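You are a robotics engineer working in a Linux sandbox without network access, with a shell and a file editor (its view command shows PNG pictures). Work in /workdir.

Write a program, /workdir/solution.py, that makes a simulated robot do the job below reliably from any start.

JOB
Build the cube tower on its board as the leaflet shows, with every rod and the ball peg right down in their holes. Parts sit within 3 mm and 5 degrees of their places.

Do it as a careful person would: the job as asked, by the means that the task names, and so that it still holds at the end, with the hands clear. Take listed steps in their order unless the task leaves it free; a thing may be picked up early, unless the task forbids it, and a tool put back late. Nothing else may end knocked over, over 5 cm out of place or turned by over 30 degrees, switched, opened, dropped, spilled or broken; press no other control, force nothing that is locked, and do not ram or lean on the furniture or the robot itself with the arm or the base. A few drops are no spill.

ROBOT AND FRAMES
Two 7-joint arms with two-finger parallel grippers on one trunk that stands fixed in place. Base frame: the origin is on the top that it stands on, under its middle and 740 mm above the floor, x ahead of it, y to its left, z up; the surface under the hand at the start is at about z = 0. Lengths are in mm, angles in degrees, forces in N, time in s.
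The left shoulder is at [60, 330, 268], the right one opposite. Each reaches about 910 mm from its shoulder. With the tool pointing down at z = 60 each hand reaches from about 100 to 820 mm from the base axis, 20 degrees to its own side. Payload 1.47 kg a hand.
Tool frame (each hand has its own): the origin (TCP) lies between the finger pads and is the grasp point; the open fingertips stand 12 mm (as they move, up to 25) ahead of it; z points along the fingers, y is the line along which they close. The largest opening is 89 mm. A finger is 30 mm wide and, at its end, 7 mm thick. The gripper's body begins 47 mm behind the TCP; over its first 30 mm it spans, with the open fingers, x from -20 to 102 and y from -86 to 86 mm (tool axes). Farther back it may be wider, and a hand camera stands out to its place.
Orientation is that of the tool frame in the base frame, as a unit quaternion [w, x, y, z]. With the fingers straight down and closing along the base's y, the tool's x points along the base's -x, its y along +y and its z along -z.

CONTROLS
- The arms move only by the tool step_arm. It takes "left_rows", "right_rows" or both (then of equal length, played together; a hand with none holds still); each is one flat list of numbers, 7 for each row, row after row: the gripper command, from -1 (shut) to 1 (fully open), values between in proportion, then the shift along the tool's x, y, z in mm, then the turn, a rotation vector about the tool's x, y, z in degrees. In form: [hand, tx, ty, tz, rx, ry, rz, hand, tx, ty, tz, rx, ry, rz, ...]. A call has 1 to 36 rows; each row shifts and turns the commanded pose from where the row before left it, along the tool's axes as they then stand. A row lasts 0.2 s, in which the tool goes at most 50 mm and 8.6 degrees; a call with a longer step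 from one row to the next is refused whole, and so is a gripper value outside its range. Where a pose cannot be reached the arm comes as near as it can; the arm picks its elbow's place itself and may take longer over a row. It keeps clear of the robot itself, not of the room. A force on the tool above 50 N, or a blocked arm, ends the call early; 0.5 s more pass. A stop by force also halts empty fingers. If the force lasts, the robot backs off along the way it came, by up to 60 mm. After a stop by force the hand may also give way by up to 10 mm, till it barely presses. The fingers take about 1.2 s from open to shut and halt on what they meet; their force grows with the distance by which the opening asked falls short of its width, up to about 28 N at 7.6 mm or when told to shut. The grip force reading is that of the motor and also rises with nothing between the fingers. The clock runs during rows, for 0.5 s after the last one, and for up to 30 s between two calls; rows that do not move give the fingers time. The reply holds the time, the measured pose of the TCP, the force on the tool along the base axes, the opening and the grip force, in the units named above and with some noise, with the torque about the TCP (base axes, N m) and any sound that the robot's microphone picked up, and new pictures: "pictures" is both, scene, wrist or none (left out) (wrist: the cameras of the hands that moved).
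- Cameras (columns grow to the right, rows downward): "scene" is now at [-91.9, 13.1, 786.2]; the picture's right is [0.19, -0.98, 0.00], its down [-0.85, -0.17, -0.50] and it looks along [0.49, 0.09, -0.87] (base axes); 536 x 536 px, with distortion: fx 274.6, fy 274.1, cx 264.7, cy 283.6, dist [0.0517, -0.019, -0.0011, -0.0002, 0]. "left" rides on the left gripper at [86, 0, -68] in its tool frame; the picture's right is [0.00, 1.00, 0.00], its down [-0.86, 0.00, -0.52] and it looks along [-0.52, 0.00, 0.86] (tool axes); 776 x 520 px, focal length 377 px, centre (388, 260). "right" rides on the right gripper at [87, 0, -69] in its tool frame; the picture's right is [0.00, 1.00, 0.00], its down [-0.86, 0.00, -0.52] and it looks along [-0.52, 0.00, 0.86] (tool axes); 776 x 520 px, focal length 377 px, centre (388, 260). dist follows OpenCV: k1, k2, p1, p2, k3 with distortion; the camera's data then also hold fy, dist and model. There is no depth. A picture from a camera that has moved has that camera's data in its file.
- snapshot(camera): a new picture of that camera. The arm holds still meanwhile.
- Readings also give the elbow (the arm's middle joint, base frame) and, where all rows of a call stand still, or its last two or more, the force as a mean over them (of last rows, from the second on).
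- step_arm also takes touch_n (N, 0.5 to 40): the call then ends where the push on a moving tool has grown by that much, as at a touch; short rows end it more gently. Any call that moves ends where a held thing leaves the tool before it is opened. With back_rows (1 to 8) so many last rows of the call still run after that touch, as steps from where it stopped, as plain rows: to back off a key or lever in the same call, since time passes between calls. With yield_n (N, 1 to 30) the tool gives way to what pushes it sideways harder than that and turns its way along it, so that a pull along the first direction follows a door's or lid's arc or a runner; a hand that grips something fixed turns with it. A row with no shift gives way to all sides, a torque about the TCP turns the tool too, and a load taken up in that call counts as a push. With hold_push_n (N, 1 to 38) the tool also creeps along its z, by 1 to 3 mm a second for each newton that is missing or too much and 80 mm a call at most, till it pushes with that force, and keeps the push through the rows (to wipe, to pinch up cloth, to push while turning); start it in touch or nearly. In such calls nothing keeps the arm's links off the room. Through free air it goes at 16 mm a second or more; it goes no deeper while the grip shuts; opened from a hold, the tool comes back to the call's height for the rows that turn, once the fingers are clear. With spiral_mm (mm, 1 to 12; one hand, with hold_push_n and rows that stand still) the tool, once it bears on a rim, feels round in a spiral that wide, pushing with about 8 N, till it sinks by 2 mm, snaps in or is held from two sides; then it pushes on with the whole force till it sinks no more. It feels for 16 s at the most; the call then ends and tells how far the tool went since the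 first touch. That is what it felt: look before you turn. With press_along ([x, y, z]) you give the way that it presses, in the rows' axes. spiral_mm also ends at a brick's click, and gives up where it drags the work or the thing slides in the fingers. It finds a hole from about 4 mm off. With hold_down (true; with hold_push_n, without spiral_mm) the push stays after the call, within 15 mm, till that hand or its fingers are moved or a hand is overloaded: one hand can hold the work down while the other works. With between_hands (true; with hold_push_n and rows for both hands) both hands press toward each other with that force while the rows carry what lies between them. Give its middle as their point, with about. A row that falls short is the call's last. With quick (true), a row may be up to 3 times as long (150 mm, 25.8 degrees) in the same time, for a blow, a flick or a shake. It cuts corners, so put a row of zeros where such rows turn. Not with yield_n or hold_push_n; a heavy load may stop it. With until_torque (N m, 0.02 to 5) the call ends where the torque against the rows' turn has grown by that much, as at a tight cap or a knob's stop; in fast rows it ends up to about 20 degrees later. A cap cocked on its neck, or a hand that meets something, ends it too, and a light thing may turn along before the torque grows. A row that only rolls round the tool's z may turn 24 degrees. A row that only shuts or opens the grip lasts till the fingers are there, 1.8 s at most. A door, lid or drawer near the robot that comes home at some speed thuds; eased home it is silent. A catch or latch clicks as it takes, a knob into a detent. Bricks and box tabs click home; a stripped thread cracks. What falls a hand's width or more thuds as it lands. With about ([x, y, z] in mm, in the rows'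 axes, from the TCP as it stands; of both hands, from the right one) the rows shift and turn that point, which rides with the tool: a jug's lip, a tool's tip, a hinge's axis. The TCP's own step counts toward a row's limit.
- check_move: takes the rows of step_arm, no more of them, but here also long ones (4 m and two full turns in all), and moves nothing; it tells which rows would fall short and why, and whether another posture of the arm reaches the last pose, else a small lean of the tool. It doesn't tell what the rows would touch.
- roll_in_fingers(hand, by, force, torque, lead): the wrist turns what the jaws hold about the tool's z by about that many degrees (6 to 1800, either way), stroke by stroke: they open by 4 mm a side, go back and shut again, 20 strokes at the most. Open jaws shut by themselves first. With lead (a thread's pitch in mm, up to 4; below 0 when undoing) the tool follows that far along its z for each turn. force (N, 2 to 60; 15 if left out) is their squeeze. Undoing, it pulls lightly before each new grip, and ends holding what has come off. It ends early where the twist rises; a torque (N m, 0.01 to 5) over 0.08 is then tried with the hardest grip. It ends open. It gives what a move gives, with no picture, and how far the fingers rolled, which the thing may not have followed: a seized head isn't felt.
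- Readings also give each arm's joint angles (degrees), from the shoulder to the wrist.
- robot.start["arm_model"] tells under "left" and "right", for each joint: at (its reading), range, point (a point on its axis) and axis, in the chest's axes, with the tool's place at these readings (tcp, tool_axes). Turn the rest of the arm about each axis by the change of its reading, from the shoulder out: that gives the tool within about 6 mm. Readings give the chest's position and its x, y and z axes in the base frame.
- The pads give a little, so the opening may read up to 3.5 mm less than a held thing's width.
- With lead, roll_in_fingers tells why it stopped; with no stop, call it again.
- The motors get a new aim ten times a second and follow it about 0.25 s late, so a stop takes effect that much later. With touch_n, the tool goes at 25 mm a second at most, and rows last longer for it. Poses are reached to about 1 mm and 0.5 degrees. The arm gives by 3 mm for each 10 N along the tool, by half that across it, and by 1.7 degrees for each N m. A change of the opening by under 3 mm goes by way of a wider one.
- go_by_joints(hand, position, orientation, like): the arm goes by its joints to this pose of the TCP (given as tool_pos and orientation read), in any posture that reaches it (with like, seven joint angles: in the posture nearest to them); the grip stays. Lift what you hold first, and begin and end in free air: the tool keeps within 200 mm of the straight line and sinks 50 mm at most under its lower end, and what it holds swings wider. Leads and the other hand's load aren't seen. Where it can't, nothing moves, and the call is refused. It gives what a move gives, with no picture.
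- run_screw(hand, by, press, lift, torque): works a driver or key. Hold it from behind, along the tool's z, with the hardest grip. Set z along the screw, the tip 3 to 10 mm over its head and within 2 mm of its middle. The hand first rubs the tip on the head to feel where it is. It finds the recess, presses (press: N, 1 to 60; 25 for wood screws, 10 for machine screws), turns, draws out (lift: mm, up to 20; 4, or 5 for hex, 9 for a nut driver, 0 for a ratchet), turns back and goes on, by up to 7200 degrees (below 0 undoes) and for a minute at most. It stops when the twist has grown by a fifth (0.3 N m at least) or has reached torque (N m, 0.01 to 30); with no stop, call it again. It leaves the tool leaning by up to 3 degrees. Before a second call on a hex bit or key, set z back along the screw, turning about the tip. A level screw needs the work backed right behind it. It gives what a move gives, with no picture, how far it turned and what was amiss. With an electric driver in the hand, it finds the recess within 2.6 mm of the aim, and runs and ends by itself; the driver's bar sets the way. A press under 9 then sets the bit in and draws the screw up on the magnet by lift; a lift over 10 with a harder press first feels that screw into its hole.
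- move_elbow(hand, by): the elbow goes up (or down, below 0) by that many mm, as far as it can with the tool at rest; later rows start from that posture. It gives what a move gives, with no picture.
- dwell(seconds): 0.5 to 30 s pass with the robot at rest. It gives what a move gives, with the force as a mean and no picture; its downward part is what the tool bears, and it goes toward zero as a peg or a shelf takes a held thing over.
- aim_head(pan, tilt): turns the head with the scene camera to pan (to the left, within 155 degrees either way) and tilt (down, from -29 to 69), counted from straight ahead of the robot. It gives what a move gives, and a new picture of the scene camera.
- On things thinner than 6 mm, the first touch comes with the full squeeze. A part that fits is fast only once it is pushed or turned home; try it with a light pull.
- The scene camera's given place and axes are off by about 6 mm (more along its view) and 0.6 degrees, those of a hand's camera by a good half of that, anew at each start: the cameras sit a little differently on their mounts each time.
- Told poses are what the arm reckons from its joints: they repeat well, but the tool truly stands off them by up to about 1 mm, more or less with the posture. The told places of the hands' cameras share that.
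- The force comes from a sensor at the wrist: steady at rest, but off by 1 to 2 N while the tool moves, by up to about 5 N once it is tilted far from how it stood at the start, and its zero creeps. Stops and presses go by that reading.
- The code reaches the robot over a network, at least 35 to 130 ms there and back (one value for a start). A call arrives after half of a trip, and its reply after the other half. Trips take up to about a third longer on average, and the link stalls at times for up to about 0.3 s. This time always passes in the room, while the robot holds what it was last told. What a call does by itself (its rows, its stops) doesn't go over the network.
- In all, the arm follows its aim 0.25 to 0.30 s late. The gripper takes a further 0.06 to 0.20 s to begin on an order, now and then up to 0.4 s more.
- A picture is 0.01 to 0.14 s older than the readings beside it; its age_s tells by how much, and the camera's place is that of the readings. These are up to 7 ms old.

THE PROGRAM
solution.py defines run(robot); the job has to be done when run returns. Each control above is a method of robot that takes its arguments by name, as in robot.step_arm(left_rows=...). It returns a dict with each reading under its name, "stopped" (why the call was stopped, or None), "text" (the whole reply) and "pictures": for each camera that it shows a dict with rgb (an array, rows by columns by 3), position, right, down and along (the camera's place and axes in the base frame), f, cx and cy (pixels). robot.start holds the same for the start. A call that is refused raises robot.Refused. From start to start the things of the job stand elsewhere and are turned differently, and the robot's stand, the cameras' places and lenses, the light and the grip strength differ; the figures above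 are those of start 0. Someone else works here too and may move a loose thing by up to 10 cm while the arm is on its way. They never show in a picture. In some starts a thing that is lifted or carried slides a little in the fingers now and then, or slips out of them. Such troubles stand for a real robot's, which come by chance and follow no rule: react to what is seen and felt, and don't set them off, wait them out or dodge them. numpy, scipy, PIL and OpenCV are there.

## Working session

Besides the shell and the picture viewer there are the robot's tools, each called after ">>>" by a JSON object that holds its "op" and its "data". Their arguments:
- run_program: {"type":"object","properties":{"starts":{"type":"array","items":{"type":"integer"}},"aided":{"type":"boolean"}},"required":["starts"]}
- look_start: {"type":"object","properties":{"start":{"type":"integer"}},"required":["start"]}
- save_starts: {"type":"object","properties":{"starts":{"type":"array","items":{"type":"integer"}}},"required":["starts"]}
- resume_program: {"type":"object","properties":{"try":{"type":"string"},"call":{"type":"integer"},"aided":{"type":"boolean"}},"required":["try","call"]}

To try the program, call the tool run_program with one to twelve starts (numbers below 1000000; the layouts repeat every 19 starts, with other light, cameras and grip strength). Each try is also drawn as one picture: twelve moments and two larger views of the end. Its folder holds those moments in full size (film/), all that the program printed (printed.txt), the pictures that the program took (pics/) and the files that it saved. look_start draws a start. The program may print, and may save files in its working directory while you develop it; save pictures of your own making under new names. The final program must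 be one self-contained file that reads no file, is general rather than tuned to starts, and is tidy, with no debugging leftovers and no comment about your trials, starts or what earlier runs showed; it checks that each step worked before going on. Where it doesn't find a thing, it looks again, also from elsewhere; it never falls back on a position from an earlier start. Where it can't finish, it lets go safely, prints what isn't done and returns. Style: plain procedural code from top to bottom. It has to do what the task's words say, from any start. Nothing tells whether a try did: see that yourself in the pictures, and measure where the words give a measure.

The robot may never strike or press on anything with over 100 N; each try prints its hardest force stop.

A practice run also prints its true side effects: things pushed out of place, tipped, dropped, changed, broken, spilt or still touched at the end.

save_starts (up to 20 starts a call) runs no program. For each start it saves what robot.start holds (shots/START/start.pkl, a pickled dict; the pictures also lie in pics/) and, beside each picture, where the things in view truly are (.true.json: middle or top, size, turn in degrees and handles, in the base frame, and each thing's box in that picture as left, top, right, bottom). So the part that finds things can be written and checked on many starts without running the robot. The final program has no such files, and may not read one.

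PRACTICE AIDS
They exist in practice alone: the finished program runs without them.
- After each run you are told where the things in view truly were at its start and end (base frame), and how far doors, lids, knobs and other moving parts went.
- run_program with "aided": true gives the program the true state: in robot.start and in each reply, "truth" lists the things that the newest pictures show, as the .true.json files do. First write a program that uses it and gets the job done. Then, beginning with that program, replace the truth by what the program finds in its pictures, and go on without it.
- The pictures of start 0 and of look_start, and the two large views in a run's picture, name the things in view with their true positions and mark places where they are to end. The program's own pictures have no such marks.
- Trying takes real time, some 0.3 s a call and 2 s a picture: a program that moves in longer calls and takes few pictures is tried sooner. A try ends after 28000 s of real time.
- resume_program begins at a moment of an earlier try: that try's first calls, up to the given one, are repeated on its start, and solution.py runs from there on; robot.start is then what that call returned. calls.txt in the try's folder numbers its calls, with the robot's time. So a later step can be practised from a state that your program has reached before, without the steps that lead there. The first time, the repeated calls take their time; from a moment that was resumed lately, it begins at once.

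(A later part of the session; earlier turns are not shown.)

View /workdir/runs/031_start178/film.png

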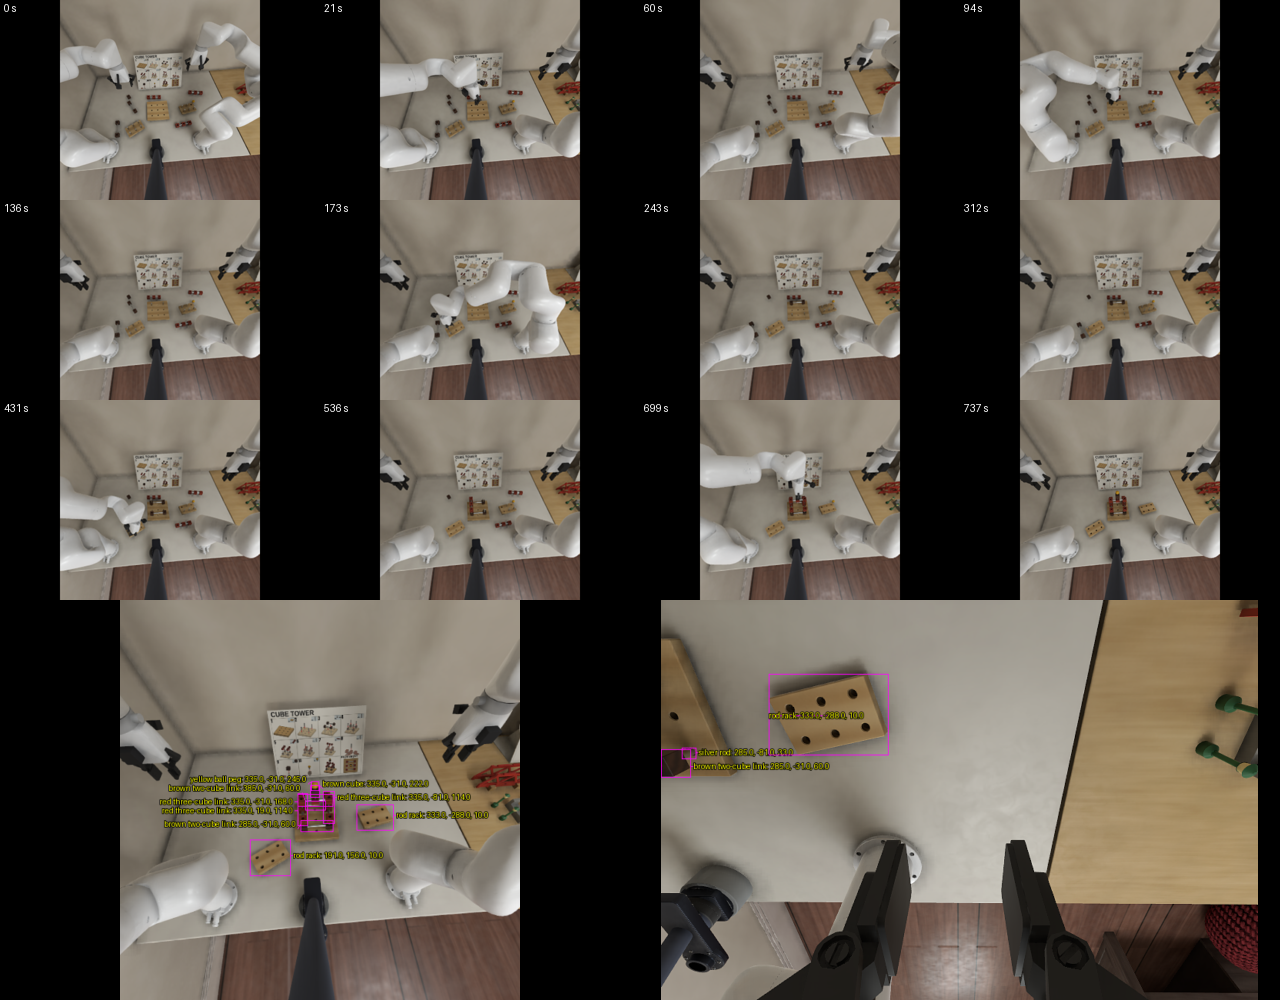

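View /workdir/runs/031_start171/film.png

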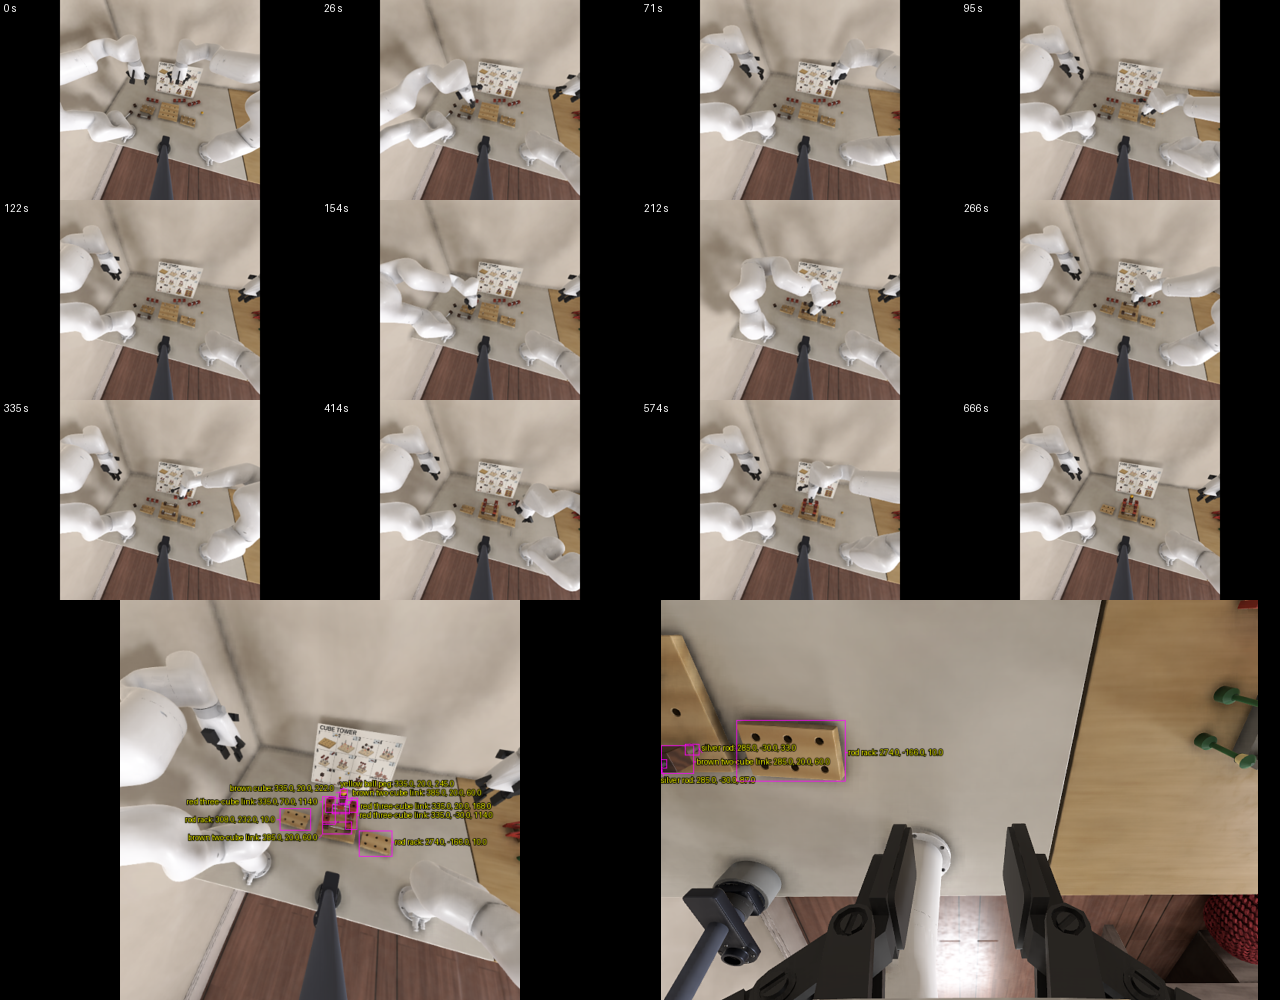

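```bash
cd /workdir; ls runs/031_start178 runs/031_start178/film; sed -n 900,1400p solution.py
```

```text
runs/031_start178:
calls.txt
film
film.png
pics
printed.txt
solution.py

runs/031_start178/film:
00_0s.png
01_21s.png
02_60s.png
03_94s.png
04_136s.png
05_173s.png
06_243s.png
07_312s.png
08_431s.png
09_536s.png
10_699s.png
11_737s.png
        return frame @ pose(*np.reshape(values * spread, (2, 3))) @ start

    item = thing(item.kind, item.T)
    for width in (reach, reach / 2, reach / 3, 1.0, 0.8):
        found = [seek_edges(view, item, width, blocks) for view in views]

        def residuals(values):
            return np.concatenate([values] + [forgiving(misses(edges, moved(values)),
                                                        max(0.6, width * edges.scale / 3))
                                              for edges in found])

        change = least_squares(residuals, change, method="lm", xtol=1e-3, ftol=1e-3).x
        item.T = moved(change)
    item.fitting = sum((np.abs(misses(edges, item.T)) < max(0.8, 0.45 * edges.scale)).sum()
                       for edges in found)
    item.shown = sum(edges.shown for edges in found)
    item.support = item.fitting / max(item.shown, 12)
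    item.share = max(edges.share for edges in found)
    return item


# ---------------------------------------------------------------- finding patterns

def patch(half_x, half_y, height, hollow=None, spacing=2.0):
    """Points that fill a level rectangle; with hollow, only a border this wide."""
    points = plane_grid(*(np.linspace(-half, half, int(2 * half / spacing) + 1)
                          for half in (half_x, half_y)), height).reshape(-1, 3)
    if hollow is None:
        return points
    return points[(np.abs(points[:, :2]) >= (half_x - hollow, half_y - hollow)).any(1)]


def copies(points, places):
    return (np.asarray(places, float)[:, None] + points).reshape(-1, 3)


def match(views, area, step, yaws, layers):
    """Scores a pattern at each yaw and place in an area (x from, x to, y from, y to).

    A layer of the pattern is a look, points at one height, and the weight of their mean.
    """
    xs, ys = np.arange(area[0], area[1], step), np.arange(area[2], area[3], step)
    scores = np.zeros((len(yaws), len(xs), len(ys)), np.float32)
    for name, points, weight in layers:
        reach = int(np.linalg.norm(points[:, :2], axis=1).max() / step) + 1
        wider = [axis[0] + step * np.arange(-reach, len(axis) + reach) for axis in (xs, ys)]
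        grid, total, count = plane_grid(*wider, points[0, 2]), 0, 1e-3
        for view in views:
            pixels = project(view, grid)
            trust = sample(view.clear, pixels) * unit(view.T[:3, 3] - grid)[..., 2] ** 4
            total, count = total + trust * sample(looks(view, name), pixels), count + trust
        flat = np.float32(total / count)
        for score, yaw in zip(scores, yaws):
            cells = np.round(apply(pose(turn=(0, 0, yaw)), points)[:, :2] / step).astype(int)
            kernel = np.zeros((2 * reach + 1, 2 * reach + 1), np.float32)
            np.add.at(kernel, tuple(cells.T + reach), weight / len(points))
            score += cv2.filter2D(flat, -1, kernel)[reach:-reach, reach:-reach]
    return SimpleNamespace(scores=scores, xs=xs, ys=ys, yaws=yaws)


def around(point, reach):
    return point[0] - reach, point[0] + reach, point[1] - reach, point[1] + reach


def peaks(found, least, spacing=20.0, most=12):
    """The best places of a match, as (score, pose on the table), best first."""
    best, yaw = found.scores.max(0), found.scores.argmax(0)
    results = []
    while best.max() > least and len(results) < most:
        i, j = np.unravel_index(best.argmax(), best.shape)
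        place = pose((found.xs[i], found.ys[j], 0), (0, 0, found.yaws[yaw[i, j]]))
        results.append((float(best[i, j]), place))
        best[np.hypot(found.xs[:, None] - found.xs[i], found.ys - found.ys[j]) < spacing] = -np.inf
    return results


def find_board(view):
    layers = [("wood", patch(85, 85, 20), 1), ("wood", patch(118, 118, 20, hollow=22), -1)]
    for _, T in peaks(match([view], (150, 650, -400, 400), 4, np.arange(-45, 45, 5), layers), 0.6):
        return thing("board", shifted(T, UP * BOARD_HALF[2]))
    return None


def calibrate(board, views):
    """From pictures of the board's holes: the board, and how the camera sits on its mount."""
    holes = BOARD_HOLES + (0, 0, 9)
    layers = [("hole", copies(3 * ring(8), holes), 1), ("hole", copies(9 * ring(12), holes), -1)]
    yaws = heading(board.T[:3, 0]) + np.arange(-8, 8.1, 1)
    sightings = []
    for view in views:
        view.T = view.told
        for _, T in peaks(match([view], around(board.T[:2, 3], 40), 1, yaws, layers), 0.4, most=1):
            seen = refine(thing("board", shifted(T, UP * 10)), [view], [3, 3, 3, 1, 1, 1], 3)
            if seen.support > 0.6:
                sightings.append(seek_edges(view, seen, 1.0))
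                start = shifted(T, UP * 10)
    if len(sightings) < 3:
        return None, None

    def parts(values):
        return (pose(3.5 * values[:3], 0.4 * values[3:6]),
                start @ pose((*values[6:8], 0), UP * values[8]))

    def residuals(values, scale):
        fix, T = parts(values)
        for edges in sightings:
            edges.view.T = edges.view.told @ fix
        off = np.concatenate([misses(edges, T) for edges in sightings])
        return np.r_[4 * values[:6], forgiving(off, scale)]

    values = np.zeros(9)
    for scale in (6.0, 1.0):
        values = least_squares(residuals, values, args=(scale,), method="lm").x
    residuals(values, 1.0)
    fix, T = parts(values)
    if max(np.median(np.abs(misses(edges, T))) for edges in sightings) > 2:
        return None, None
    return thing("board", T), fix


def find_leaflet(views, board):
    """The leaflet, by the thin lines of its grid."""
    layers = [("line", patch(202, 0, 0) + apply(SHEET, (0, row, 0)), 0.125) for row in LEAFLET_ROWS]
    for row in np.linspace(20, 256, 8):
        layers.append(("line", apply(SHEET, [(u, row, 0) for u in LEAFLET_COLUMNS]), 0.0625))
    x, y = board.T[:2, 3]
    found = peaks(match(views, (x + 120, x + 400, y - 300, y + 300), 2.5,
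                        np.arange(-105, -74.9, 1), layers), 0.3, 30, 2)
    return thing("leaflet", found[0][1]) if found else None


def find_wall(views):
    """The y of the dark line where the table meets the wall on the left, or None."""
    ys, found = np.arange(380, 900, 3.0), []
    for view in views:
        pixels = project(view, plane_grid(np.arange(100, 740, 6.0), ys, 0))
        light = np.log(sample(view.rgb, pixels, outside=1.0).mean(2))
        shown = sample(view.clear, pixels) > 0.99
        groove = np.minimum(light[:, :-16], light[:, 16:]) - light[:, 8:-8]
        groove = (np.clip(groove, 0, 0.3) * (shown[:, :-16] & shown[:, 16:])).mean(0)
        found.append((groove.max(), ys[8 + groove.argmax()]))
    strength, y = max(found, default=(0, None))
    return y if strength > 0.09 else None


# ---------------------------------------------------------------- finding the loose things

LEVEL = [5, 5, 0.7, 0.01, 0.01, 6]  # how far a thing that rests level may be off


def lacking(job, kind):
    held = [arm.load for arm in job.arm.values() if arm.load is not None]
    return KIT[kind] - sum(item.kind == kind for item in job.things + job.built + held)


def missing(job):
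    return sum(lacking(job, kind) for kind in KIT)


def loose(job, kind):
    return [item for item in job.things if item.kind == kind]


def known(items, item):
    return any(other is item for other in items)


def forget(job, item):
    """Drops a thing, and the rods that stood in it, from what is known."""
    job.things = [other for other in job.things if other is not item and other.rack is not item]


def lose(job, item):
    """Forgets a thing that is not as it was thought to be, and notes where to look for it."""
    forget(job, item)
    job.lost_at = item.T[:3, 3]


def setbacks(job, item):
    """How many grasps have gone wrong at a part that lay like this one."""
    return sum(other.kind == item.kind and distance(other.T, item.T) < 8
               and abs(abs(other.T[2, 2]) - abs(item.T[2, 2])) < 0.3 for other in job.failed)


def mask_leaflet(job, view):
    """Takes the leaflet, whose drawings have the parts' colours, out of a view."""
    for leaflet in loose(job, "leaflet"):
        sheet = patch(LEAFLET_WIDTH / 2, LEAFLET_HEIGHT / 2, 0, spacing=20)
        sheet = apply(leaflet.T @ SHEET, sheet + (0, LEAFLET_HEIGHT / 2, 0))
        ahead = sheet[(sheet - view.T[:3, 3]) @ view.T[:3, 2] > 40]
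        if len(ahead) > 2:
            cover(view.clear, project(view, ahead), 0)
    return view


def screens(job, item):
    """What may hide a thing: the things near it, what the hands hold, the arms' feet, the mast."""
    blocks = [block(arm.foot, (0, 0, 260), 48) for arm in job.arm.values()]
    blocks.append(block(pose(), (0, 0, 260), 48))
    held = [thing(arm.load.kind, tool_pose(job, hand) @ arm.load.T)
            for hand, arm in job.arm.items() if arm.load is not None]
    for other in job.things + job.built + held:
        if (other is not item and other.kind != "leaflet" and distance(other.T, item.T) < 260
                and other.T[2, 3] > item.T[2, 3] - (45 if item.kind in ("rod", "peg") else 3)):
            blocks += blocks_of(other)
    return blocks


def is_new(job, item):
    """Whether a thing would be clear of the table and of all known things, but for their holes."""
    if setbacks(job, item) > 1:
        return False
    if item.kind == "rack":
        points = patch(RACK_HALF[0] - 10, RACK_HALF[1] - 10, 0, spacing=15)
    else:
        points = balls_of(item.kind)[:, :3]
    points = apply(item.T, points)
    if item.kind in ("rod", "peg") and abs(item.T[2, 2]) > 0.9:
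        points = points[points[:, 2] > item.T[2, 3] - 6]
    built = [other for other in job.built if item.kind not in CUBES or other.kind != "rod"]
    blocks = all_blocks(job.things + built)
    return points[:, 2].min() > 2 and gaps(points[None], 0, blocks).min() > 0


def turn_to_holes(job, item, views):
    """Turns a link's or cube's pose by a quarter, if its holes are seen on the other faces."""
    def darkness(T):
        values = []
        for view, x, side in product(views, CUBES[item.kind], (-1, 1)):
            mouth = np.array([x, 0, side * CUBE_HALF])
            points = apply(T, mouth + np.vstack([2.5 * ring(12), 10 * ring(12)]))
            eye, pixels = view.T[:3, 3], project(view, points)
            head_on = unit(eye - points[0]) @ T[:3, 2] * side
            blocks = screens(job, item) + blocks_of(thing(item.kind, T))
            if (head_on > 0.4 and sample(view.clear, pixels).min() > 0.99
                    and not hidden(points[:12] + 2 * side * T[:3, 2], eye, blocks).any()):
                inner, outer = np.log(np.median(sample(view.rgb, pixels)[:, 0].reshape(2, 12), 1))
                values.append(head_on * np.clip(outer - inner - 0.3, -0.3, 0.3))
        return sum(values)

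    turns = [(0, 0, 0), (90, 0, 0), (0, 90, 0)][:3 if item.kind == "cube" else 2]
    item.T = max((item.T @ pose(turn=turn) for turn in turns), key=darkness)


def best_fit(job, item, views, reach):
    """A thing refined in the views that show it best: near, whole and from above."""
    def worth(view):
        ray = view.T[:3, 3] - item.T[:3, 3]
        points = apply(item.T, outline(item.kind, apply(inverse(item.T), view.T[:3, 3]))[0][::5])
        share = sample(view.clear, project(view, points)).mean()
        return share ** 3 * ray[2] ** 2 / (ray @ ray) ** 1.5

    views = sorted(views, key=worth)[-2:]
    spread = [2, 2, 1, 2, 2, 2] if item.askew else LEVEL
    fits = [refine(item, [view], spread, reach, screens(job, item)) for view in views]
    fit = max(fits, key=lambda fit: fit.support * min(fit.share + 0.2, 1))
    if not item.askew:
        fit.T[2, 3] = item.T[2, 3]
    if item.kind in CUBES:
        turn_to_holes(job, fit, views)
    return fit


def guesses(job, kind, views, area):
    """Rough poses at which the pictures have the colours of such a thing."""
    if kind == "rack":
        layers = [("wood", patch(63, 37, 20, spacing=3), 1),
                  ("wood", patch(80, 54, 10, hollow=9, spacing=3), -0.7)]
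        found = peaks(match(views, area, 3, np.arange(0, 180, 6), layers), 0.35, 40, 10)
        return [shifted(T, UP * RACK_HALF[2]) for _, T in found]
    if kind == "peg":
        layers = [("yellow", 7 * ring(10) + 32 * UP, 1)]
        found = peaks(match(views, area, 2, [0], layers), 0.3, 25, 4)
        racks = [(rack, hole) for rack in loose(job, "rack") for hole in RACK_HOLES]
        homes = [rack.T @ pose(hole + UP * (PEG_REACH - RACK_DEPTH)) for rack, hole in racks]
        return [next((home for home in homes if distance(home, shifted(T, UP * 38)) < 12),
                     shifted(T, UP * PEG_REACH)) for _, T in found]
    places = np.outer(CUBES[kind], (1, 0, 0))
    layers = [(kind, copies(patch(12, 12, height, hollow=3), places), 0.5) for height in (2, 27)]
    layers.append((kind, copies(patch(21, 21, 14, hollow=3), places), -0.4))
    yaws = np.arange(0, 90, 10) if kind == "cube" else np.arange(0, 180, 4)
    found = peaks(match(views, area, 2.5, yaws, layers), 0.42, 20, 10)
    return [shifted(T, UP * CUBE_HALF) for _, T in found]


def find(job, kind, views, area):
    """Adds the things of this kind that the views show in an area and that are not yet known."""
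    hopes = [thing(kind, T) for T in guesses(job, kind, views, area)]
    fits = [best_fit(job, item, views, 6) for item in hopes if is_new(job, item)]
    for fit in sorted(fits, key=lambda fit: -fit.support):
        if fit.support > 0.55 and fit.share > 0.6 and is_new(job, fit) and lacking(job, kind):
            job.things.append(fit)


def rod_shows(job, rod, view):
    """Whether a rod stands in its rack's hole; None where the view cannot tell."""
    mouth, top = (apply(rod.T, 2.5 * ring(8) + UP * height) for height in (-13, ROD_HALF))
    both, eye = np.vstack([mouth, top]), view.T[:3, 3]
    above_rack = [item for item in screens(job, rod) if item[0] is not rod.rack.T]
    if (sample(view.clear, project(view, both)).min() < 1 or unit(eye - top[0])[2] < 0.7
            or hidden(both + UP, eye, above_rack).any()):
        return None
    wood = sample(view.rgb, project(view, apply(rod.T, 14 * ring(16) - 12 * UP)))
    signs = (np.median(sample(view.rgb, project(view, mouth))[:, 1]) > 0.4 * np.median(wood[:, 1]),
             sample(looks(view, "wood"), project(view, top)).mean() < 0.4,
             refine(rod, [view], [0.5, 0.5, 0.5, 1, 1, 0.01], 2, screens(job, rod)).support > 0.38)
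    return sum(signs) >= 2


def count_rods(job, rack, views):
    """Brings the rods of a rack up to date with its pose and with what the views show."""
    for index, hole in enumerate(RACK_HOLES):
        listed = [rod for rod in loose(job, "rod") if rod.rack is rack and rod.hole == index]
        rod = listed[0] if listed else thing("rod", None, rack=rack, hole=index)
        rod.T = rack.T @ pose(hole + UP * (ROD_HALF - RACK_DEPTH))
        if any(distance(peg.T, rod.T) < 15 for peg in loose(job, "peg")):
            forget(job, rod)
        elif listed or lacking(job, "rod") and is_new(job, rod):
            nearest = sorted(views, key=lambda view: distance(view.T, rod.T))
            answers = (rod_shows(job, rod, view) for view in nearest)
            there = next((answer for answer in answers if answer is not None), None)
            if there and not listed:
                job.things.append(rod)
            elif listed and there is not None and not there:
                lose(job, rod)


def take_stock(job, views, area, kinds=("rack", "red", "brown", "cube", "peg")):
    """Looks in these views for all that is lacking and stands as it was laid out."""
    for kind in kinds:
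        if lacking(job, kind):
            find(job, kind, views, area)
    for rack in loose(job, "rack"):
        count_rods(job, rack, views)


def check_things(job, views, point):
    """Measures anew the things round point, and forgets those that are no longer there."""
    for item in list(job.things):
        near = np.linalg.norm(item.T[:2, 3] - point[:2]) < 170
        if near and item.kind in KIT and item.rack is None:
            fit = best_fit(job, item, views, 4)
            if fit.share > 0.35 and fit.support > 0.55:
                item.T = fit.T
            elif fit.share > 0.6 and fit.support < (0.3 if item.kind == "rod" else 0.4):
                lose(job, item)


def update(job, view, point):
    """Checks the things round point against a close view, and finds again those that have moved."""
    check_things(job, [view], point)
    take_stock(job, [view], around(point, 220))


# ---------------------------------------------------------------- finding a part that has fallen

ANY_WAY = [4, 4, 4, 6, 6, 6]  # how far a rough guess of a fallen part may be off


def plain_edges(job, view):
    """A mask that is 0 along the edges of the board and the racks, and 1 elsewhere."""
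    mask = np.ones_like(view.clear)
    for item in [job.board] + loose(job, "rack"):
        half = blocks_of(item)[0][1]
        for points, _ in box_edges(np.zeros(3), half, apply(inverse(item.T), view.T[:3, 3])):
            pixels = np.clip(project(view, apply(item.T, points)), -4000, 4000)
            cv2.polylines(mask, [np.int32(pixels)], False, 0, 6)
    return mask


def bar_middles(view, radius, mask):
    """How much each pixel lies midway between two straight edges, at this distance from both."""
    colours = np.float32(cv2.GaussianBlur(view.rgb, (0, 0), 0.7) @ CONTRAST)
    slopes = [cv2.Sobel(colours, -1, *order, scale=1 / 8) for order in ((1, 0), (0, 1))]
    size, best = view.clear.shape[::-1], 0
    for x, y, _ in ring(24)[:12]:
        stroke = np.zeros((15, 15), np.float32)
        cv2.line(stroke, *np.int32(np.round(7 + np.outer((7, -7), (y, -x)))), 1)
        slope = cv2.filter2D(slopes[0] * float(x) + slopes[1] * float(y), -1, stroke / stroke.sum())
        edge = cv2.dilate(mask * above(np.linalg.norm(slope, axis=2), 0.018, 0.02), np.ones((2, 2)))
        sides = [cv2.warpAffine(edge, np.array([[1, 0, by * x], [0, 1, by * y]]), size)
                 for by in (radius, -radius)]
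        best = np.maximum(best, np.minimum(*sides))
    return best


def votes(job, kind, views, grid):
    """How much the views show, at each point of a grid, a piece of an unknown such part."""
    total, count = 0, 0.6
    blocks = all_blocks(item for item in job.things + job.built if item.kind in WIDTH)
    blocks += [block(arm.foot, (55, 55, 10)) for arm in job.arm.values()]
    for view in views:
        depth = (grid[..., 0, :].mean((0, 1)) - view.T[:3, 3]) @ view.T[:3, 2]
        scale = view.focal[0] / (depth - 15)
        if kind == "rod":
            likeness = bar_middles(view, ROD_RADIUS * scale, plain_edges(job, view))
        else:
            likeness = cv2.GaussianBlur(looks(view, kind), (0, 0), 8 * scale)
        unknown = view.clear.copy()
        for T, half, rounding, _ in blocks:
            cover(unknown, project(view, apply(T, CORNERS * (half + rounding + 1))), 0)
        pixels = project(view, grid)
        trust = sample(unknown, pixels)
        total, count = total + trust * sample(likeness, pixels), count + trust
    return total / count


def lying(middle, axis, along):
    """The pose at middle whose y is level, and whose x (along 0) or z (along 2) is axis."""
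    level = unit(np.cross(UP, axis) + (0, 1e-6, 0))
    T = pose(middle)
    T[:3, :3] = np.transpose([axis, level, np.cross(axis, level)] if along == 0
                             else [np.cross(level, axis), level, axis])
    return T


def rough_poses(job, kind, views, point, reach):
    """Poses near point, in any attitude, at which the views may show such a part; best first."""
    step = np.array([2.0, 2.0, 3.0]) * (1 if kind == "rod" else 1.5)
    corner = np.array([point[0] - reach, point[1] - reach, 5 if kind == "rod" else 13])
    tower = [item.T[2, 3] for item in job.built if distance(item.T, pose(point)) < reach + 150]
    top = max([40] + tower) + 45
    size = ((2 * reach, 2 * reach, top) / step).astype(int)
    grid = corner + np.moveaxis(np.indices(size), 0, -1) * step
    volume = np.pad(votes(job, kind, views, grid) - 0.0004 * grid[..., 2], 1)
    marks = np.linspace(-18, 18, 7) if kind == "rod" else np.array(CUBES.get(kind, [0.0]))
    first = 0 if kind == "rod" else marks[0]
    rises = np.radians(np.arange(-40, 41, 10)) if len(marks) > 1 else []
    axes = np.vstack([UP] + [ring(36 if kind == "rod" else 90) * np.cos(rise) + UP * np.sin(rise)
                             for rise in rises])
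    anchors = np.column_stack(np.unravel_index(np.argsort(-volume, axis=None)[:3000], volume.shape))
    scores = np.zeros((len(anchors), len(axes)))
    for mark in marks - first:
        cells = np.clip(anchors[:, None] + np.round(mark * axes / step).astype(int), 0, size + 1)
        scores += volume[tuple(np.moveaxis(cells, -1, 0))] / len(marks)
    scores += 0.02 * (np.abs(axes[:, 2]) % 1 < 0.01)
    axes, scores = axes[scores.argmax(1)], scores.max(1)
    middles = corner + (anchors - 1) * step - first * axes
    poses = []
    while scores.max() > 0.25 and len(poses) < (10 if kind == "rod" else 4):
        k = scores.argmax()
        poses.append(lying(middles[k], axes[k], 0 if len(marks) in (2, 3) else 2))
        scores[np.linalg.norm(middles - middles[k], axis=1) < 12] = 0
    return poses


def resting_poses(job, kind, T):
    """Poses near T in which a part would rest level: on the table, on a thing or in a hole."""
    floors, poses, middle = [0.0], [], T[:3, 3]
    reach = PEG_REACH if kind == "peg" else ROD_HALF
    for item in job.things + job.built:
        if item.kind in CUBES or item.kind in ("board", "rack"):
            floors += [place[2, 3] + half[2] for place, half, _, _ in blocks_of(item)
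                       if (np.abs(apply(inverse(place), middle)) < half)[:2].all()]
            depth = RACK_DEPTH if item.kind == "rack" else HOLE_DEPTH
            if kind == "peg" or kind == "rod" and item.kind != "rack":
                poses += [pose(hole + UP * (reach - depth)) for hole in holes_of(item)
                          if np.linalg.norm((hole - middle)[:2]) < 6]
    for floor in floors:
        foot = np.array([*middle[:2], floor])
        if kind in CUBES:
            poses += [pose(foot + UP * CUBE_HALF, UP * (heading(T[:3, 0]) + yaw))
                      for yaw in ((0, 30, 60) if kind == "cube" else (0,))]
        elif kind == "rod" and abs(T[2, 2]) < 0.9:
            poses.append(lying(foot + UP * ROD_RADIUS, unit(T[:3, 2] * (1, 1, 0)), 2))
        else:
            poses.append(pose(foot + UP * reach))
        if kind == "peg":
            poses += [lying(foot + UP * BALL_RADIUS, unit(axis + UP / 4), 2) for axis in ring(18)]
    return [place for place in poses if abs(place[2, 3] - middle[2]) < (25 if kind == "rod" else 9)]


def askew_poses(kind, T):
    """The ways in which a part may be turned that a rough pose leaves open."""
    if kind == "peg":
        return [T] + [lying(T[:3, 3], unit(axis + UP), 2) for axis in ring(8)]
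    axis = UP if kind == "cube" else np.array([1, 0, 0])
    return [T] if kind == "rod" else [T @ pose(turn=axis * angle) for angle in (0, 30, -30)]


def fit_fallen(job, item, views, level):
    """A part fitted to several views, level or askew; its support is that of the two best."""
    blocks = screens(job, item)
    fit = refine(item, views, LEVEL if level else ANY_WAY, 5, blocks)
    if level:
        fit.T[2, 3] = item.T[2, 3]
    if item.kind in CUBES:
        turn_to_holes(job, fit, views)
    singles = [refine(fit, [view], [0.6] * 6, 2, blocks) for view in views]
    supports = sorted([0] + [one.support * min(1, one.share + 0.4) for one in singles])
    fit.support = np.mean(supports[-2:]) - (0 if level else 0.1)
    fit.fitting = sum(one.fitting for one in singles)
    fit.fallen, fit.askew = True, not level
    return fit


def rests(job, item):
    """Whether a part touches the table or another thing, and lies on this side of the wall."""
    balls = balls_of(item.kind)
    centres = apply(item.T, balls[:, :3])
    blocks = all_blocks(job.things + job.built)
```

```bash
cd /workdir; sed -n 1400,1800p solution.py
```

```text
    blocks = all_blocks(job.things + job.built)
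    gap = min((centres[:, 2] - balls[:, 3]).min(), gaps(centres[None], balls[:, 3], blocks).min())
    return gap < 3 and centres[:, 1].max() < job.wall + 8


def find_fallen(job, kind, views, point, least):
    """Adds a part of this kind that several views show near point, however it lies."""
    hopes = [(slot.T, True) for slot in job.slots[:1] if slot.kind == kind]
    if job.lost_at is not None:
        hopes += [(T, True) for T in resting_poses(job, kind, pose(job.lost_at))]
    for rough in rough_poses(job, kind, views, point, 170.0):
        hopes += [(T, True) for T in resting_poses(job, kind, rough)]
        hopes += [(T, False) for T in askew_poses(kind, rough)]
    fits = [fit_fallen(job, thing(kind, T), views, level) for T, level in hopes]
    fits = [fit for fit in fits if fit.support > least and is_new(job, fit) and rests(job, fit)]
    if fits:
        job.things.append(max(fits, key=lambda fit: fit.support * fit.fitting ** 0.3))


# ---------------------------------------------------------------- getting to know the table

def look(job, hand, goals):
    """A picture from the first of these tool poses that the hand can get to: none, or one."""
    take_turn(job, hand)
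    return [mask_leaflet(job, hand_view(job, hand))] if go_to_any(job, hand, goals) else []


def bearing(job, hand, point):
    """The yaw at which the wrist is in the middle of its range, with the hand over point."""
    return heading(np.asarray(point) - job.arm[hand].shoulder)


def look_down(job, hand, point, reach=380.0, turn=0.0):
    """A picture of the table round this point, from above."""
    ahead = bearing(job, hand, point) + turn
    return look(job, hand, [viewpoint(job, hand, point, reach + more, ahead + by, lean)
                            for more, lean in ((0, -6), (0, 6), (90, -6), (180, -6))
                            for by in (0, 50, -50, 100, -100)])


def locate_board(job):
    """Finds the board roughly with the scene camera, turning the head if need be."""
    for pan in (None, 0, 25, -25):
        reply = job.reading if pan is None else job.robot.aim_head(pan=pan, tilt=58)
        view = new_view(reply["pictures"]["scene"])
        job.board = find_board(view)
        if job.board is not None:
            return view
    raise Trouble("the board is not to be seen")


def move_tower(job, old, new):
    """Notes that the whole tower has slid on the table, taking a part of it from old to new."""
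    turn = pose(turn=UP * turn_between(old, new)[2])
    slide = shifted(turn, (new[:3, 3] - apply(turn, old[:3, 3])) * (1, 1, 0))
    for item in [job.board] + job.built + job.slots:
        item.T = slide @ item.T


def locate_tower(job, hand):
    """Measures anew where the board stands, from above."""
    board = job.board
    reach = 360 + max(item.T[2, 3] for item in [board] + job.built)
    layers = [("wood", patch(87, 87, 20, hollow=16), 1),
              ("wood", patch(104, 104, 10, hollow=8), -1)]
    yaws = heading(board.T[:3, 0]) + np.arange(-44, 45, 2)
    views = []
    for turn in (0, 80, -80):
        views += look_down(job, hand, board.T[:3, 3], reach, turn)
    if views:
        for _, T in peaks(match(views, around(board.T[:2, 3], 130), 2, yaws, layers), 0.3, most=1):
            move_tower(job, board.T, T)
            fit = refine(board, views, LEVEL, 5, screens(job, board))
            move_tower(job, board.T, fit.T)


def locate_wall(job):
    """Looks for the wall while the left arm is over the board, where it does not hide it."""
    for pan in (None, 30, 55):
        reply = (job.robot.snapshot(camera="scene") if pan is None
                 else job.robot.aim_head(pan=pan, tilt=50))
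        wall = find_wall([new_view(reply["pictures"]["scene"])])
        if wall is not None:
            job.wall = wall - 10
            return


def learn_camera(job, hand):
    """Measures the board, and how the hand's camera sits, in pictures from several sides."""
    for more in (0, 40, 20):
        middle, views = job.board.T[:3, 3], []
        ahead = bearing(job, hand, middle)
        for turn, height, back in ((-100, 190, 0), (0, 110, 0), (100, 190, 0), (0, 220, 50)):
            goals = [pointing_down(middle + UP * (height + more + up), ahead + turn * share)
                     for up in (0, 60) for share in (1, 0.6)]
            views += look(job, hand, [goal @ pose((-back, 0, 0)) for goal in goals])
        board, fix = calibrate(job.board, views)
        if board is not None:
            job.arm[hand].camera_fix, job.board.T = fix, board.T
            return
        locate_tower(job, hand)
    raise Trouble("the %s camera does not make out the board's holes" % hand)


def locate_leaflet(job, hand):
    views = []
    for aside in (0, 150, -150):
        point = job.board.T[:3, 3] + (300, aside, 60)
        views += look(job, hand, [viewpoint(job, hand, point, 440, 180 + by * SIDE[hand], lean)
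                                  for lean in (20, 10) for by in (10, 30, 50)])
        leaflet = find_leaflet(views, job.board)
        if leaflet is not None:
            job.things.append(leaflet)
            job.unseen = job.unseen[:1]
            return


def table_area(job):
    x, y = job.board.T[:2, 3]
    return max(x - 380, 10), x + 440, y - 590, y + 590


def survey(job, hand, turn=0.0, reach=380.0):
    """Pictures of this hand's side of the table."""
    x, y = job.board.T[:2, 3]
    views = []
    for ahead, aside in ((-120, 150), (-120, 400), (130, 400), (130, 150)):
        views += look_down(job, hand, (x + ahead, y + SIDE[hand] * aside, 0), reach, turn)
    return views


def inspect(job, point, turn, least):
    """Looks from three sides for all that is lacking round a point of the table."""
    hand = job.busy if SIDE[job.busy] * point[1] > -130 else OTHER[job.busy]
    take_turn(job, hand)
    shape_hand(job, hand, 89.0)
    views = []
    for reach, by in ((280, 0), (300, 90), (300, -90)):
        views += look_down(job, hand, point, reach, turn + by)
    if not views:
        return
    check_things(job, views, point)
    take_stock(job, views, around(point, 300), ["rack"])
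    for kind in WIDTH:
        if lacking(job, kind) and len(views) > 1:
            find_fallen(job, kind, views, point, least)
    take_stock(job, views, around(point, 300))


def search(job):
    """Looks for what is lacking: where something was last lost, then farther and farther off."""
    x, y = job.board.T[:2, 3]
    start = (job.board.T[:3, 3] if job.lost_at is None else job.lost_at) * (1, 1, 0)
    spots = plane_grid((max(x - 200, 130), x + 20, x + 220), y + np.arange(-450, 451, 225), 0)
    spots = [start] + sorted(spots.reshape(-1, 3), key=lambda spot: np.linalg.norm(spot - start))
    for turn, least in ((0, 0.5), (45, 0.42)):
        for spot in spots:
            if missing(job):
                inspect(job, spot, turn, least)
        if missing(job) and not turn:
            job.things, job.failed = [item for item in job.things if not item.fallen], []
    job.given_up = missing(job)


def learn_table(job):
    view = locate_board(job)
    centres, radii, _ = robot_balls(job.arm["left"], joints(job, "left")[None], 89.0)
    job.wall = max((find_wall([view]) or 465) - 10, (centres[0, :, 1] + radii).max() + 11)
    x, y = job.board.T[:2, 3]
    job.things.append(job.board)
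    job.unseen = [block(pose(), (3000, 3000, 60)), block(pose((x + 350, y, 0)), (150, 400, 135)),
                  block(pose((x + 400, y, 0)), (125, 400, 265))]
    learn_camera(job, "left")
    locate_wall(job)
    locate_leaflet(job, "left")
    views = survey(job, "left")
    job.wall = (find_wall(views) or job.wall + 6) - 6
    learn_camera(job, "right")
    take_stock(job, views + survey(job, "right"), table_area(job))
    for turn, hand in product((70, -70), HANDS[::-1]):
        if missing(job):
            take_stock(job, survey(job, hand, turn, 330), table_area(job))
    job.unseen = job.unseen[1:]


# ---------------------------------------------------------------- choosing a grasp

TURNS = {"rod": 18, "peg": 18, "cube": 4, "red": 2, "brown": 2}  # in how many ways it looks alike
DETOUR = 200  # the cost of setting a part down to grip it anew
LEANS = (0, -12, 12, -24, 24, -36, -48)
FINGER_LEVEL = {"rod": -3, "peg": -12, "cube": -10, "red": -10, "brown": -10}
SIDE_LEANS = {"rod": (-90, -80, -70), "peg": (-90, -75, -60), "cube": (-90, -75, -60)}


def new_grip(kind, lean, level, roll=0, yaw=0):
    """A tool pose in a part's frame; the fingers reach down to level, and not past the part's side.

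    Only a grip that is neither rolled nor turned serves to put the part in.
    """
    sine, cosine = abs(np.sin(np.radians(lean))), np.cos(np.radians(lean))
    beyond = 10 * sine + 15 * cosine + 1 - WIDTH[kind] / 2 if lean <= -60 else 0
    pad = (-max(beyond, 0), 0, level + 10 * cosine + 15 * sine)
    T = pose(turn=(roll, 0, 0)) @ pointing_down(pad, yaw, lean) @ pose((0, 0, -15))
    blind = 2 * max(0, 36 - abs(lean + 50)) if kind == "peg" else 0  # the ball hides the shaft
    return SimpleNamespace(T=T, width=WIDTH[kind], direct=roll == yaw == 0,
                           cost=0.15 * tilt(T) + blind)


def grips_on(kind):
    """Grips from above; and from the side, for a part that has fallen over."""
    grips = [new_grip(kind, lean, FINGER_LEVEL[kind]) for lean in LEANS]
    grips += [new_grip(kind, lean, -10) for lean in SIDE_LEANS.get(kind, ())]
    if kind == "rod":
        grips.append(new_grip(kind, -90, 8))
    elif kind == "red":
        grips += [new_grip(kind, 0, 6.5, roll, 90) for roll in range(-90, 91, 30)]
        grips += [new_grip(kind, lean, 2, roll) for lean in (0, -30) for roll in (90, -90)]
    elif kind == "brown":
        grips += [new_grip(kind, lean, -5, roll)
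                  for lean in (0, -24) for roll in (90, 60, 30, -30, -60, -90)]
    return grips


def pinches(kind):
    """Wherever the fingers can close on a part: the point, the direction and the width."""
    across = ring(24)[:12]
    if kind in CUBES:
        faces = np.eye(3)[0 if kind == "cube" else 1:]
        return [((x, 0, 0), axis, 2 * CUBE_HALF) for x in CUBES[kind] for axis in faces]
    if kind == "rod":
        sides = [(UP * z, axis, 2 * ROD_RADIUS) for z in (-18, 0, 18) for axis in across]
        return sides + [(0 * UP, UP, 2 * ROD_HALF)]
    ball = [(0 * UP, unit(axis + rise * UP), 2 * BALL_RADIUS)
            for axis in ring(18) for rise in (0.1, 0.6, 1.5)]
    return ball + [(-22 * UP, axis, 2 * ROD_RADIUS) for axis in across]


def odd_grips(item, blocks):
    """Grips that just get a part out of a tight spot, each with its cost."""
    choices = np.array(list(product((0, 180), range(-60, 61, 15), (0, -5, 5, -10, 10), (9, 4))))
    moves = np.array([pose(turn=UP * flip) @ pose(turn=(0, lean, 0)) @ pose((aside, 0, depth))
                      for flip, lean, aside, depth in choices])
    near = [one for one in blocks if gaps(item.T[None, None, :3, 3], 0, [one]) < 260]
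    found = []
    for point, axis, width in pinches(item.kind):
        axis = item.T[:3, :3] @ axis
        level = pointing_down(apply(item.T, point), heading(axis) + 90)
        frame = placed(pose(turn=turn_onto(level[:3, 1], axis)) @ level, level[:3, 3])
        tools = frame @ moves @ pose((0, 0, -fingertip(width)))
        tilts = angle_between(tools[:, :3, 2], -UP)
        if tilts.min() < 55:
            room = hand_gaps(tools, width + 5, near).min(1)
            costs = 0.3 * tilts + abs(choices[:, 2]) - 2 * choices[:, 3] - 4 * np.minimum(room, 4)
            found += [(costs[k] + 40, SimpleNamespace(T=inverse(item.T) @ tools[k], width=width,
                                                      direct=False))
                      for k in np.flatnonzero((room >= 0) & (tilts < 65))]
    return sorted(found, key=lambda option: option[0])[:80]


def alike(kind, T):
    """The poses in which a part looks as it does at T."""
    flips = (0,) if kind == "peg" else (0, 180)
    return [T @ pose(turn=(flip, 0, 0)) @ pose(turn=UP * yaw)
            for flip in flips for yaw in np.arange(TURNS[kind]) * 360 / TURNS[kind]]


def approach(tool, way):
    return np.array([shifted(tool, way * by) for by in (HOVER, 38, 25, 14, 6, 0)])


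def way_out(tool, opening, blocks, load):
    """The direction in which a hand gets clear: up, or else back along its fingers; or None."""
    for way in (upward(tool), -tool[:3, 2]):
        room = hand_gaps(approach(tool, way), opening, blocks, load)
        if (room >= np.minimum(room[-1] - 1, 0)).all():
            return way
    return None


def own_blocks(item):
    """A part as an obstacle to the hand that takes it."""
    return [(T, half, rounding, -3.0) for T, half, rounding, _ in blocks_of(item)]


def best_station(job, hand, places, grip, blocks, plays=(16, 8), item=None):
    """Of these poses of a part, the one at which a hand with this grip has most room.

    The hand has to get there and back. Gives the cost, the part's pose, the opening of the
    fingers, the way off the part and the posture at HOVER along that way; or None.
    """
    options, own = [], [] if item is None else own_blocks(item)
    for place, play in product(places, plays):
        tool, opening = place @ grip.T, grip.width + play
        way = upward(tool)
        if item is not None and item.fallen:
            way = way_out(tool, opening, blocks, thing(item.kind, inverse(grip.T)))
        if way is None:
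            continue
        room = hand_gaps(approach(tool, way), opening, blocks + own).min(0)
        if room.min() >= 0:
            twist = abs((facing(tool) - bearing(job, hand, tool[:3, 3]) + 180) % 360 - 180)
            cost = 4 * max(0, 6 - room[2:].min()) + (16 - play) + 0.03 * twist
            options.append(SimpleNamespace(cost=cost, place=place, opening=opening, way=way))
    best = None
    for option in sorted(options, key=lambda option: option.cost):
        if best is not None and option.cost > best.cost - 4:
            break
        poses = approach(option.place @ grip.T, option.way)[[0, 2, 5]]
        option.posture, effort = best_posture(job, hand, poses, option.opening, blocks)
        option.cost += effort
        if option.cost < (np.inf if best is None else best.cost):
            best = option
    return best


def put_station(job, hand, slot, grip, blocks):
    places = [place for place in alike(slot.kind, slot.T) if place[2, 2] > 0]
    return best_station(job, hand, places, grip, blocks) if grip.direct else None


def grip_options(job, item, tight):
    """The grips that come at a part from above, each with a cost and the poses that it suits."""
    places, options = alike(item.kind, item.T), []
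    for grip in grips_on(item.kind):
        tilts = np.array([tilt(place @ grip.T) for place in places])
        cost = 0.45 * tilts.min() + (grip.cost if grip.direct else DETOUR)
        if tilts.min() < 50:
            options.append((cost, grip, np.array(places)[tilts < tilts.min() + 8]))
    if tight:
        blocks = obstacles(job, job.busy, item, True, True) + own_blocks(item)
        options += [(cost + DETOUR, grip, [item.T]) for cost, grip in odd_grips(item, blocks)]
    return options


def plan_grasp(job, item, slot, hands, tight=False):
    """The hand and grip with which a part is best taken up and put in its slot, or None.

    Where no grip does both, the part will first be set down elsewhere, which is a detour.
    Where there is no room at all, the fingers may pass more tightly and grip it anyhow.
    """
    hands = sorted(hands, key=lambda hand: np.linalg.norm(job.arm[hand].shoulder - item.T[:3, 3]))
    options = [(cost + 8 * hands.index(hand) + 60 * tight, hand, grip, places)
               for cost, grip, places in grip_options(job, item, tight) for hand in hands]
    best = None
    for cost, hand, grip, places in sorted(options, key=lambda option: option[0]):
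        if best is not None and cost > best.cost - 4:
            break
        blocks = obstacles(job, hand, item, job.busy == hand, tight)
        station = best_station(job, hand, places, grip, blocks, (8, 5) if tight else (16, 8), item)
        if station is not None and (best is None or cost + station.cost < best.cost):
            put = put_station(job, hand, slot, grip, obstacles(job, hand, item, job.busy == hand))
            cost += station.cost + (DETOUR * grip.direct if put is None else put.cost)
            if best is None or cost < best.cost:
                best = SimpleNamespace(cost=cost, hand=hand, grip=grip, take=station, item=item,
                                       tight=tight)
    return best if best or tight else plan_grasp(job, item, slot, hands, True)


def choose_part(job, slot, hands=HANDS):
    """A grasp on a part for this slot; those near the tower go first, while it is still low."""
    def off_board(item):
        return np.abs(apply(inverse(job.board.T), item.T[:3, 3])[:2]).max() - BOARD_HALF[0]

    items, plans = loose(job, slot.kind), []
    for item in sorted(items, key=lambda item: off_board(item) + 300 * setbacks(job, item)):
        plan = plan_grasp(job, item, slot, hands)
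        if plan is not None:
            in_the_way = item.fallen and off_board(item) < 60 and setbacks(job, item) < 2
            if plan.cost < 45 or in_the_way:
                return plan
            plans.append(plan)
    return min(plans, key=lambda plan: plan.cost + 60 * setbacks(job, plan.item), default=None)


def slots_of(job):
    """The leaflet's places, in order, each with its kind of part and its pose."""
    foot = shifted(job.board.T, -UP * BOARD_HALF[2])
    return [thing(kind, foot @ pose((x, y, height), (0, 0, direction)))
            for kind, places, height, direction in STEPS for x, y in places]


# ---------------------------------------------------------------- taking up and setting down

def turn_to_shaft(T, view, blocks):
    """The pose of a peg whose ball is at T, by its shaft; None if that should show and does not."""
    turns = [0 * UP] + [by * axis for by in range(8, 41, 8) for axis in ring(by * 3 // 4)]
    fits = [refine(thing("shaft", T @ pose(turn=turn)), [view], [0.01] * 3 + [4, 4, 0.01], 2.5,
                   blocks, T) for turn in turns]
    as_expected = fits[0].fitting >= max(6, 0.95 * fits[0].shown)
    best = fits[0] if as_expected else max(fits, key=lambda fit: fit.fitting * fit.support)
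    lean = turn_onto(T[:3, 2], best.T[:3, 2])
    if best.fitting * best.support < 11.5:
        return T if fits[0].shown < 14 or fits[0].support > 0.55 else None
    return placed(pose(turn=lean) @ T, T[:3, 3]) if np.linalg.norm(lean) > 2.5 else T


def check_load(job, hand, view):
    """Measures how the held part sits in the fingers, as it may have slid or turned there.

    A part that is no longer held near its middle, or is not made out, has to be gripped anew.
    """
```

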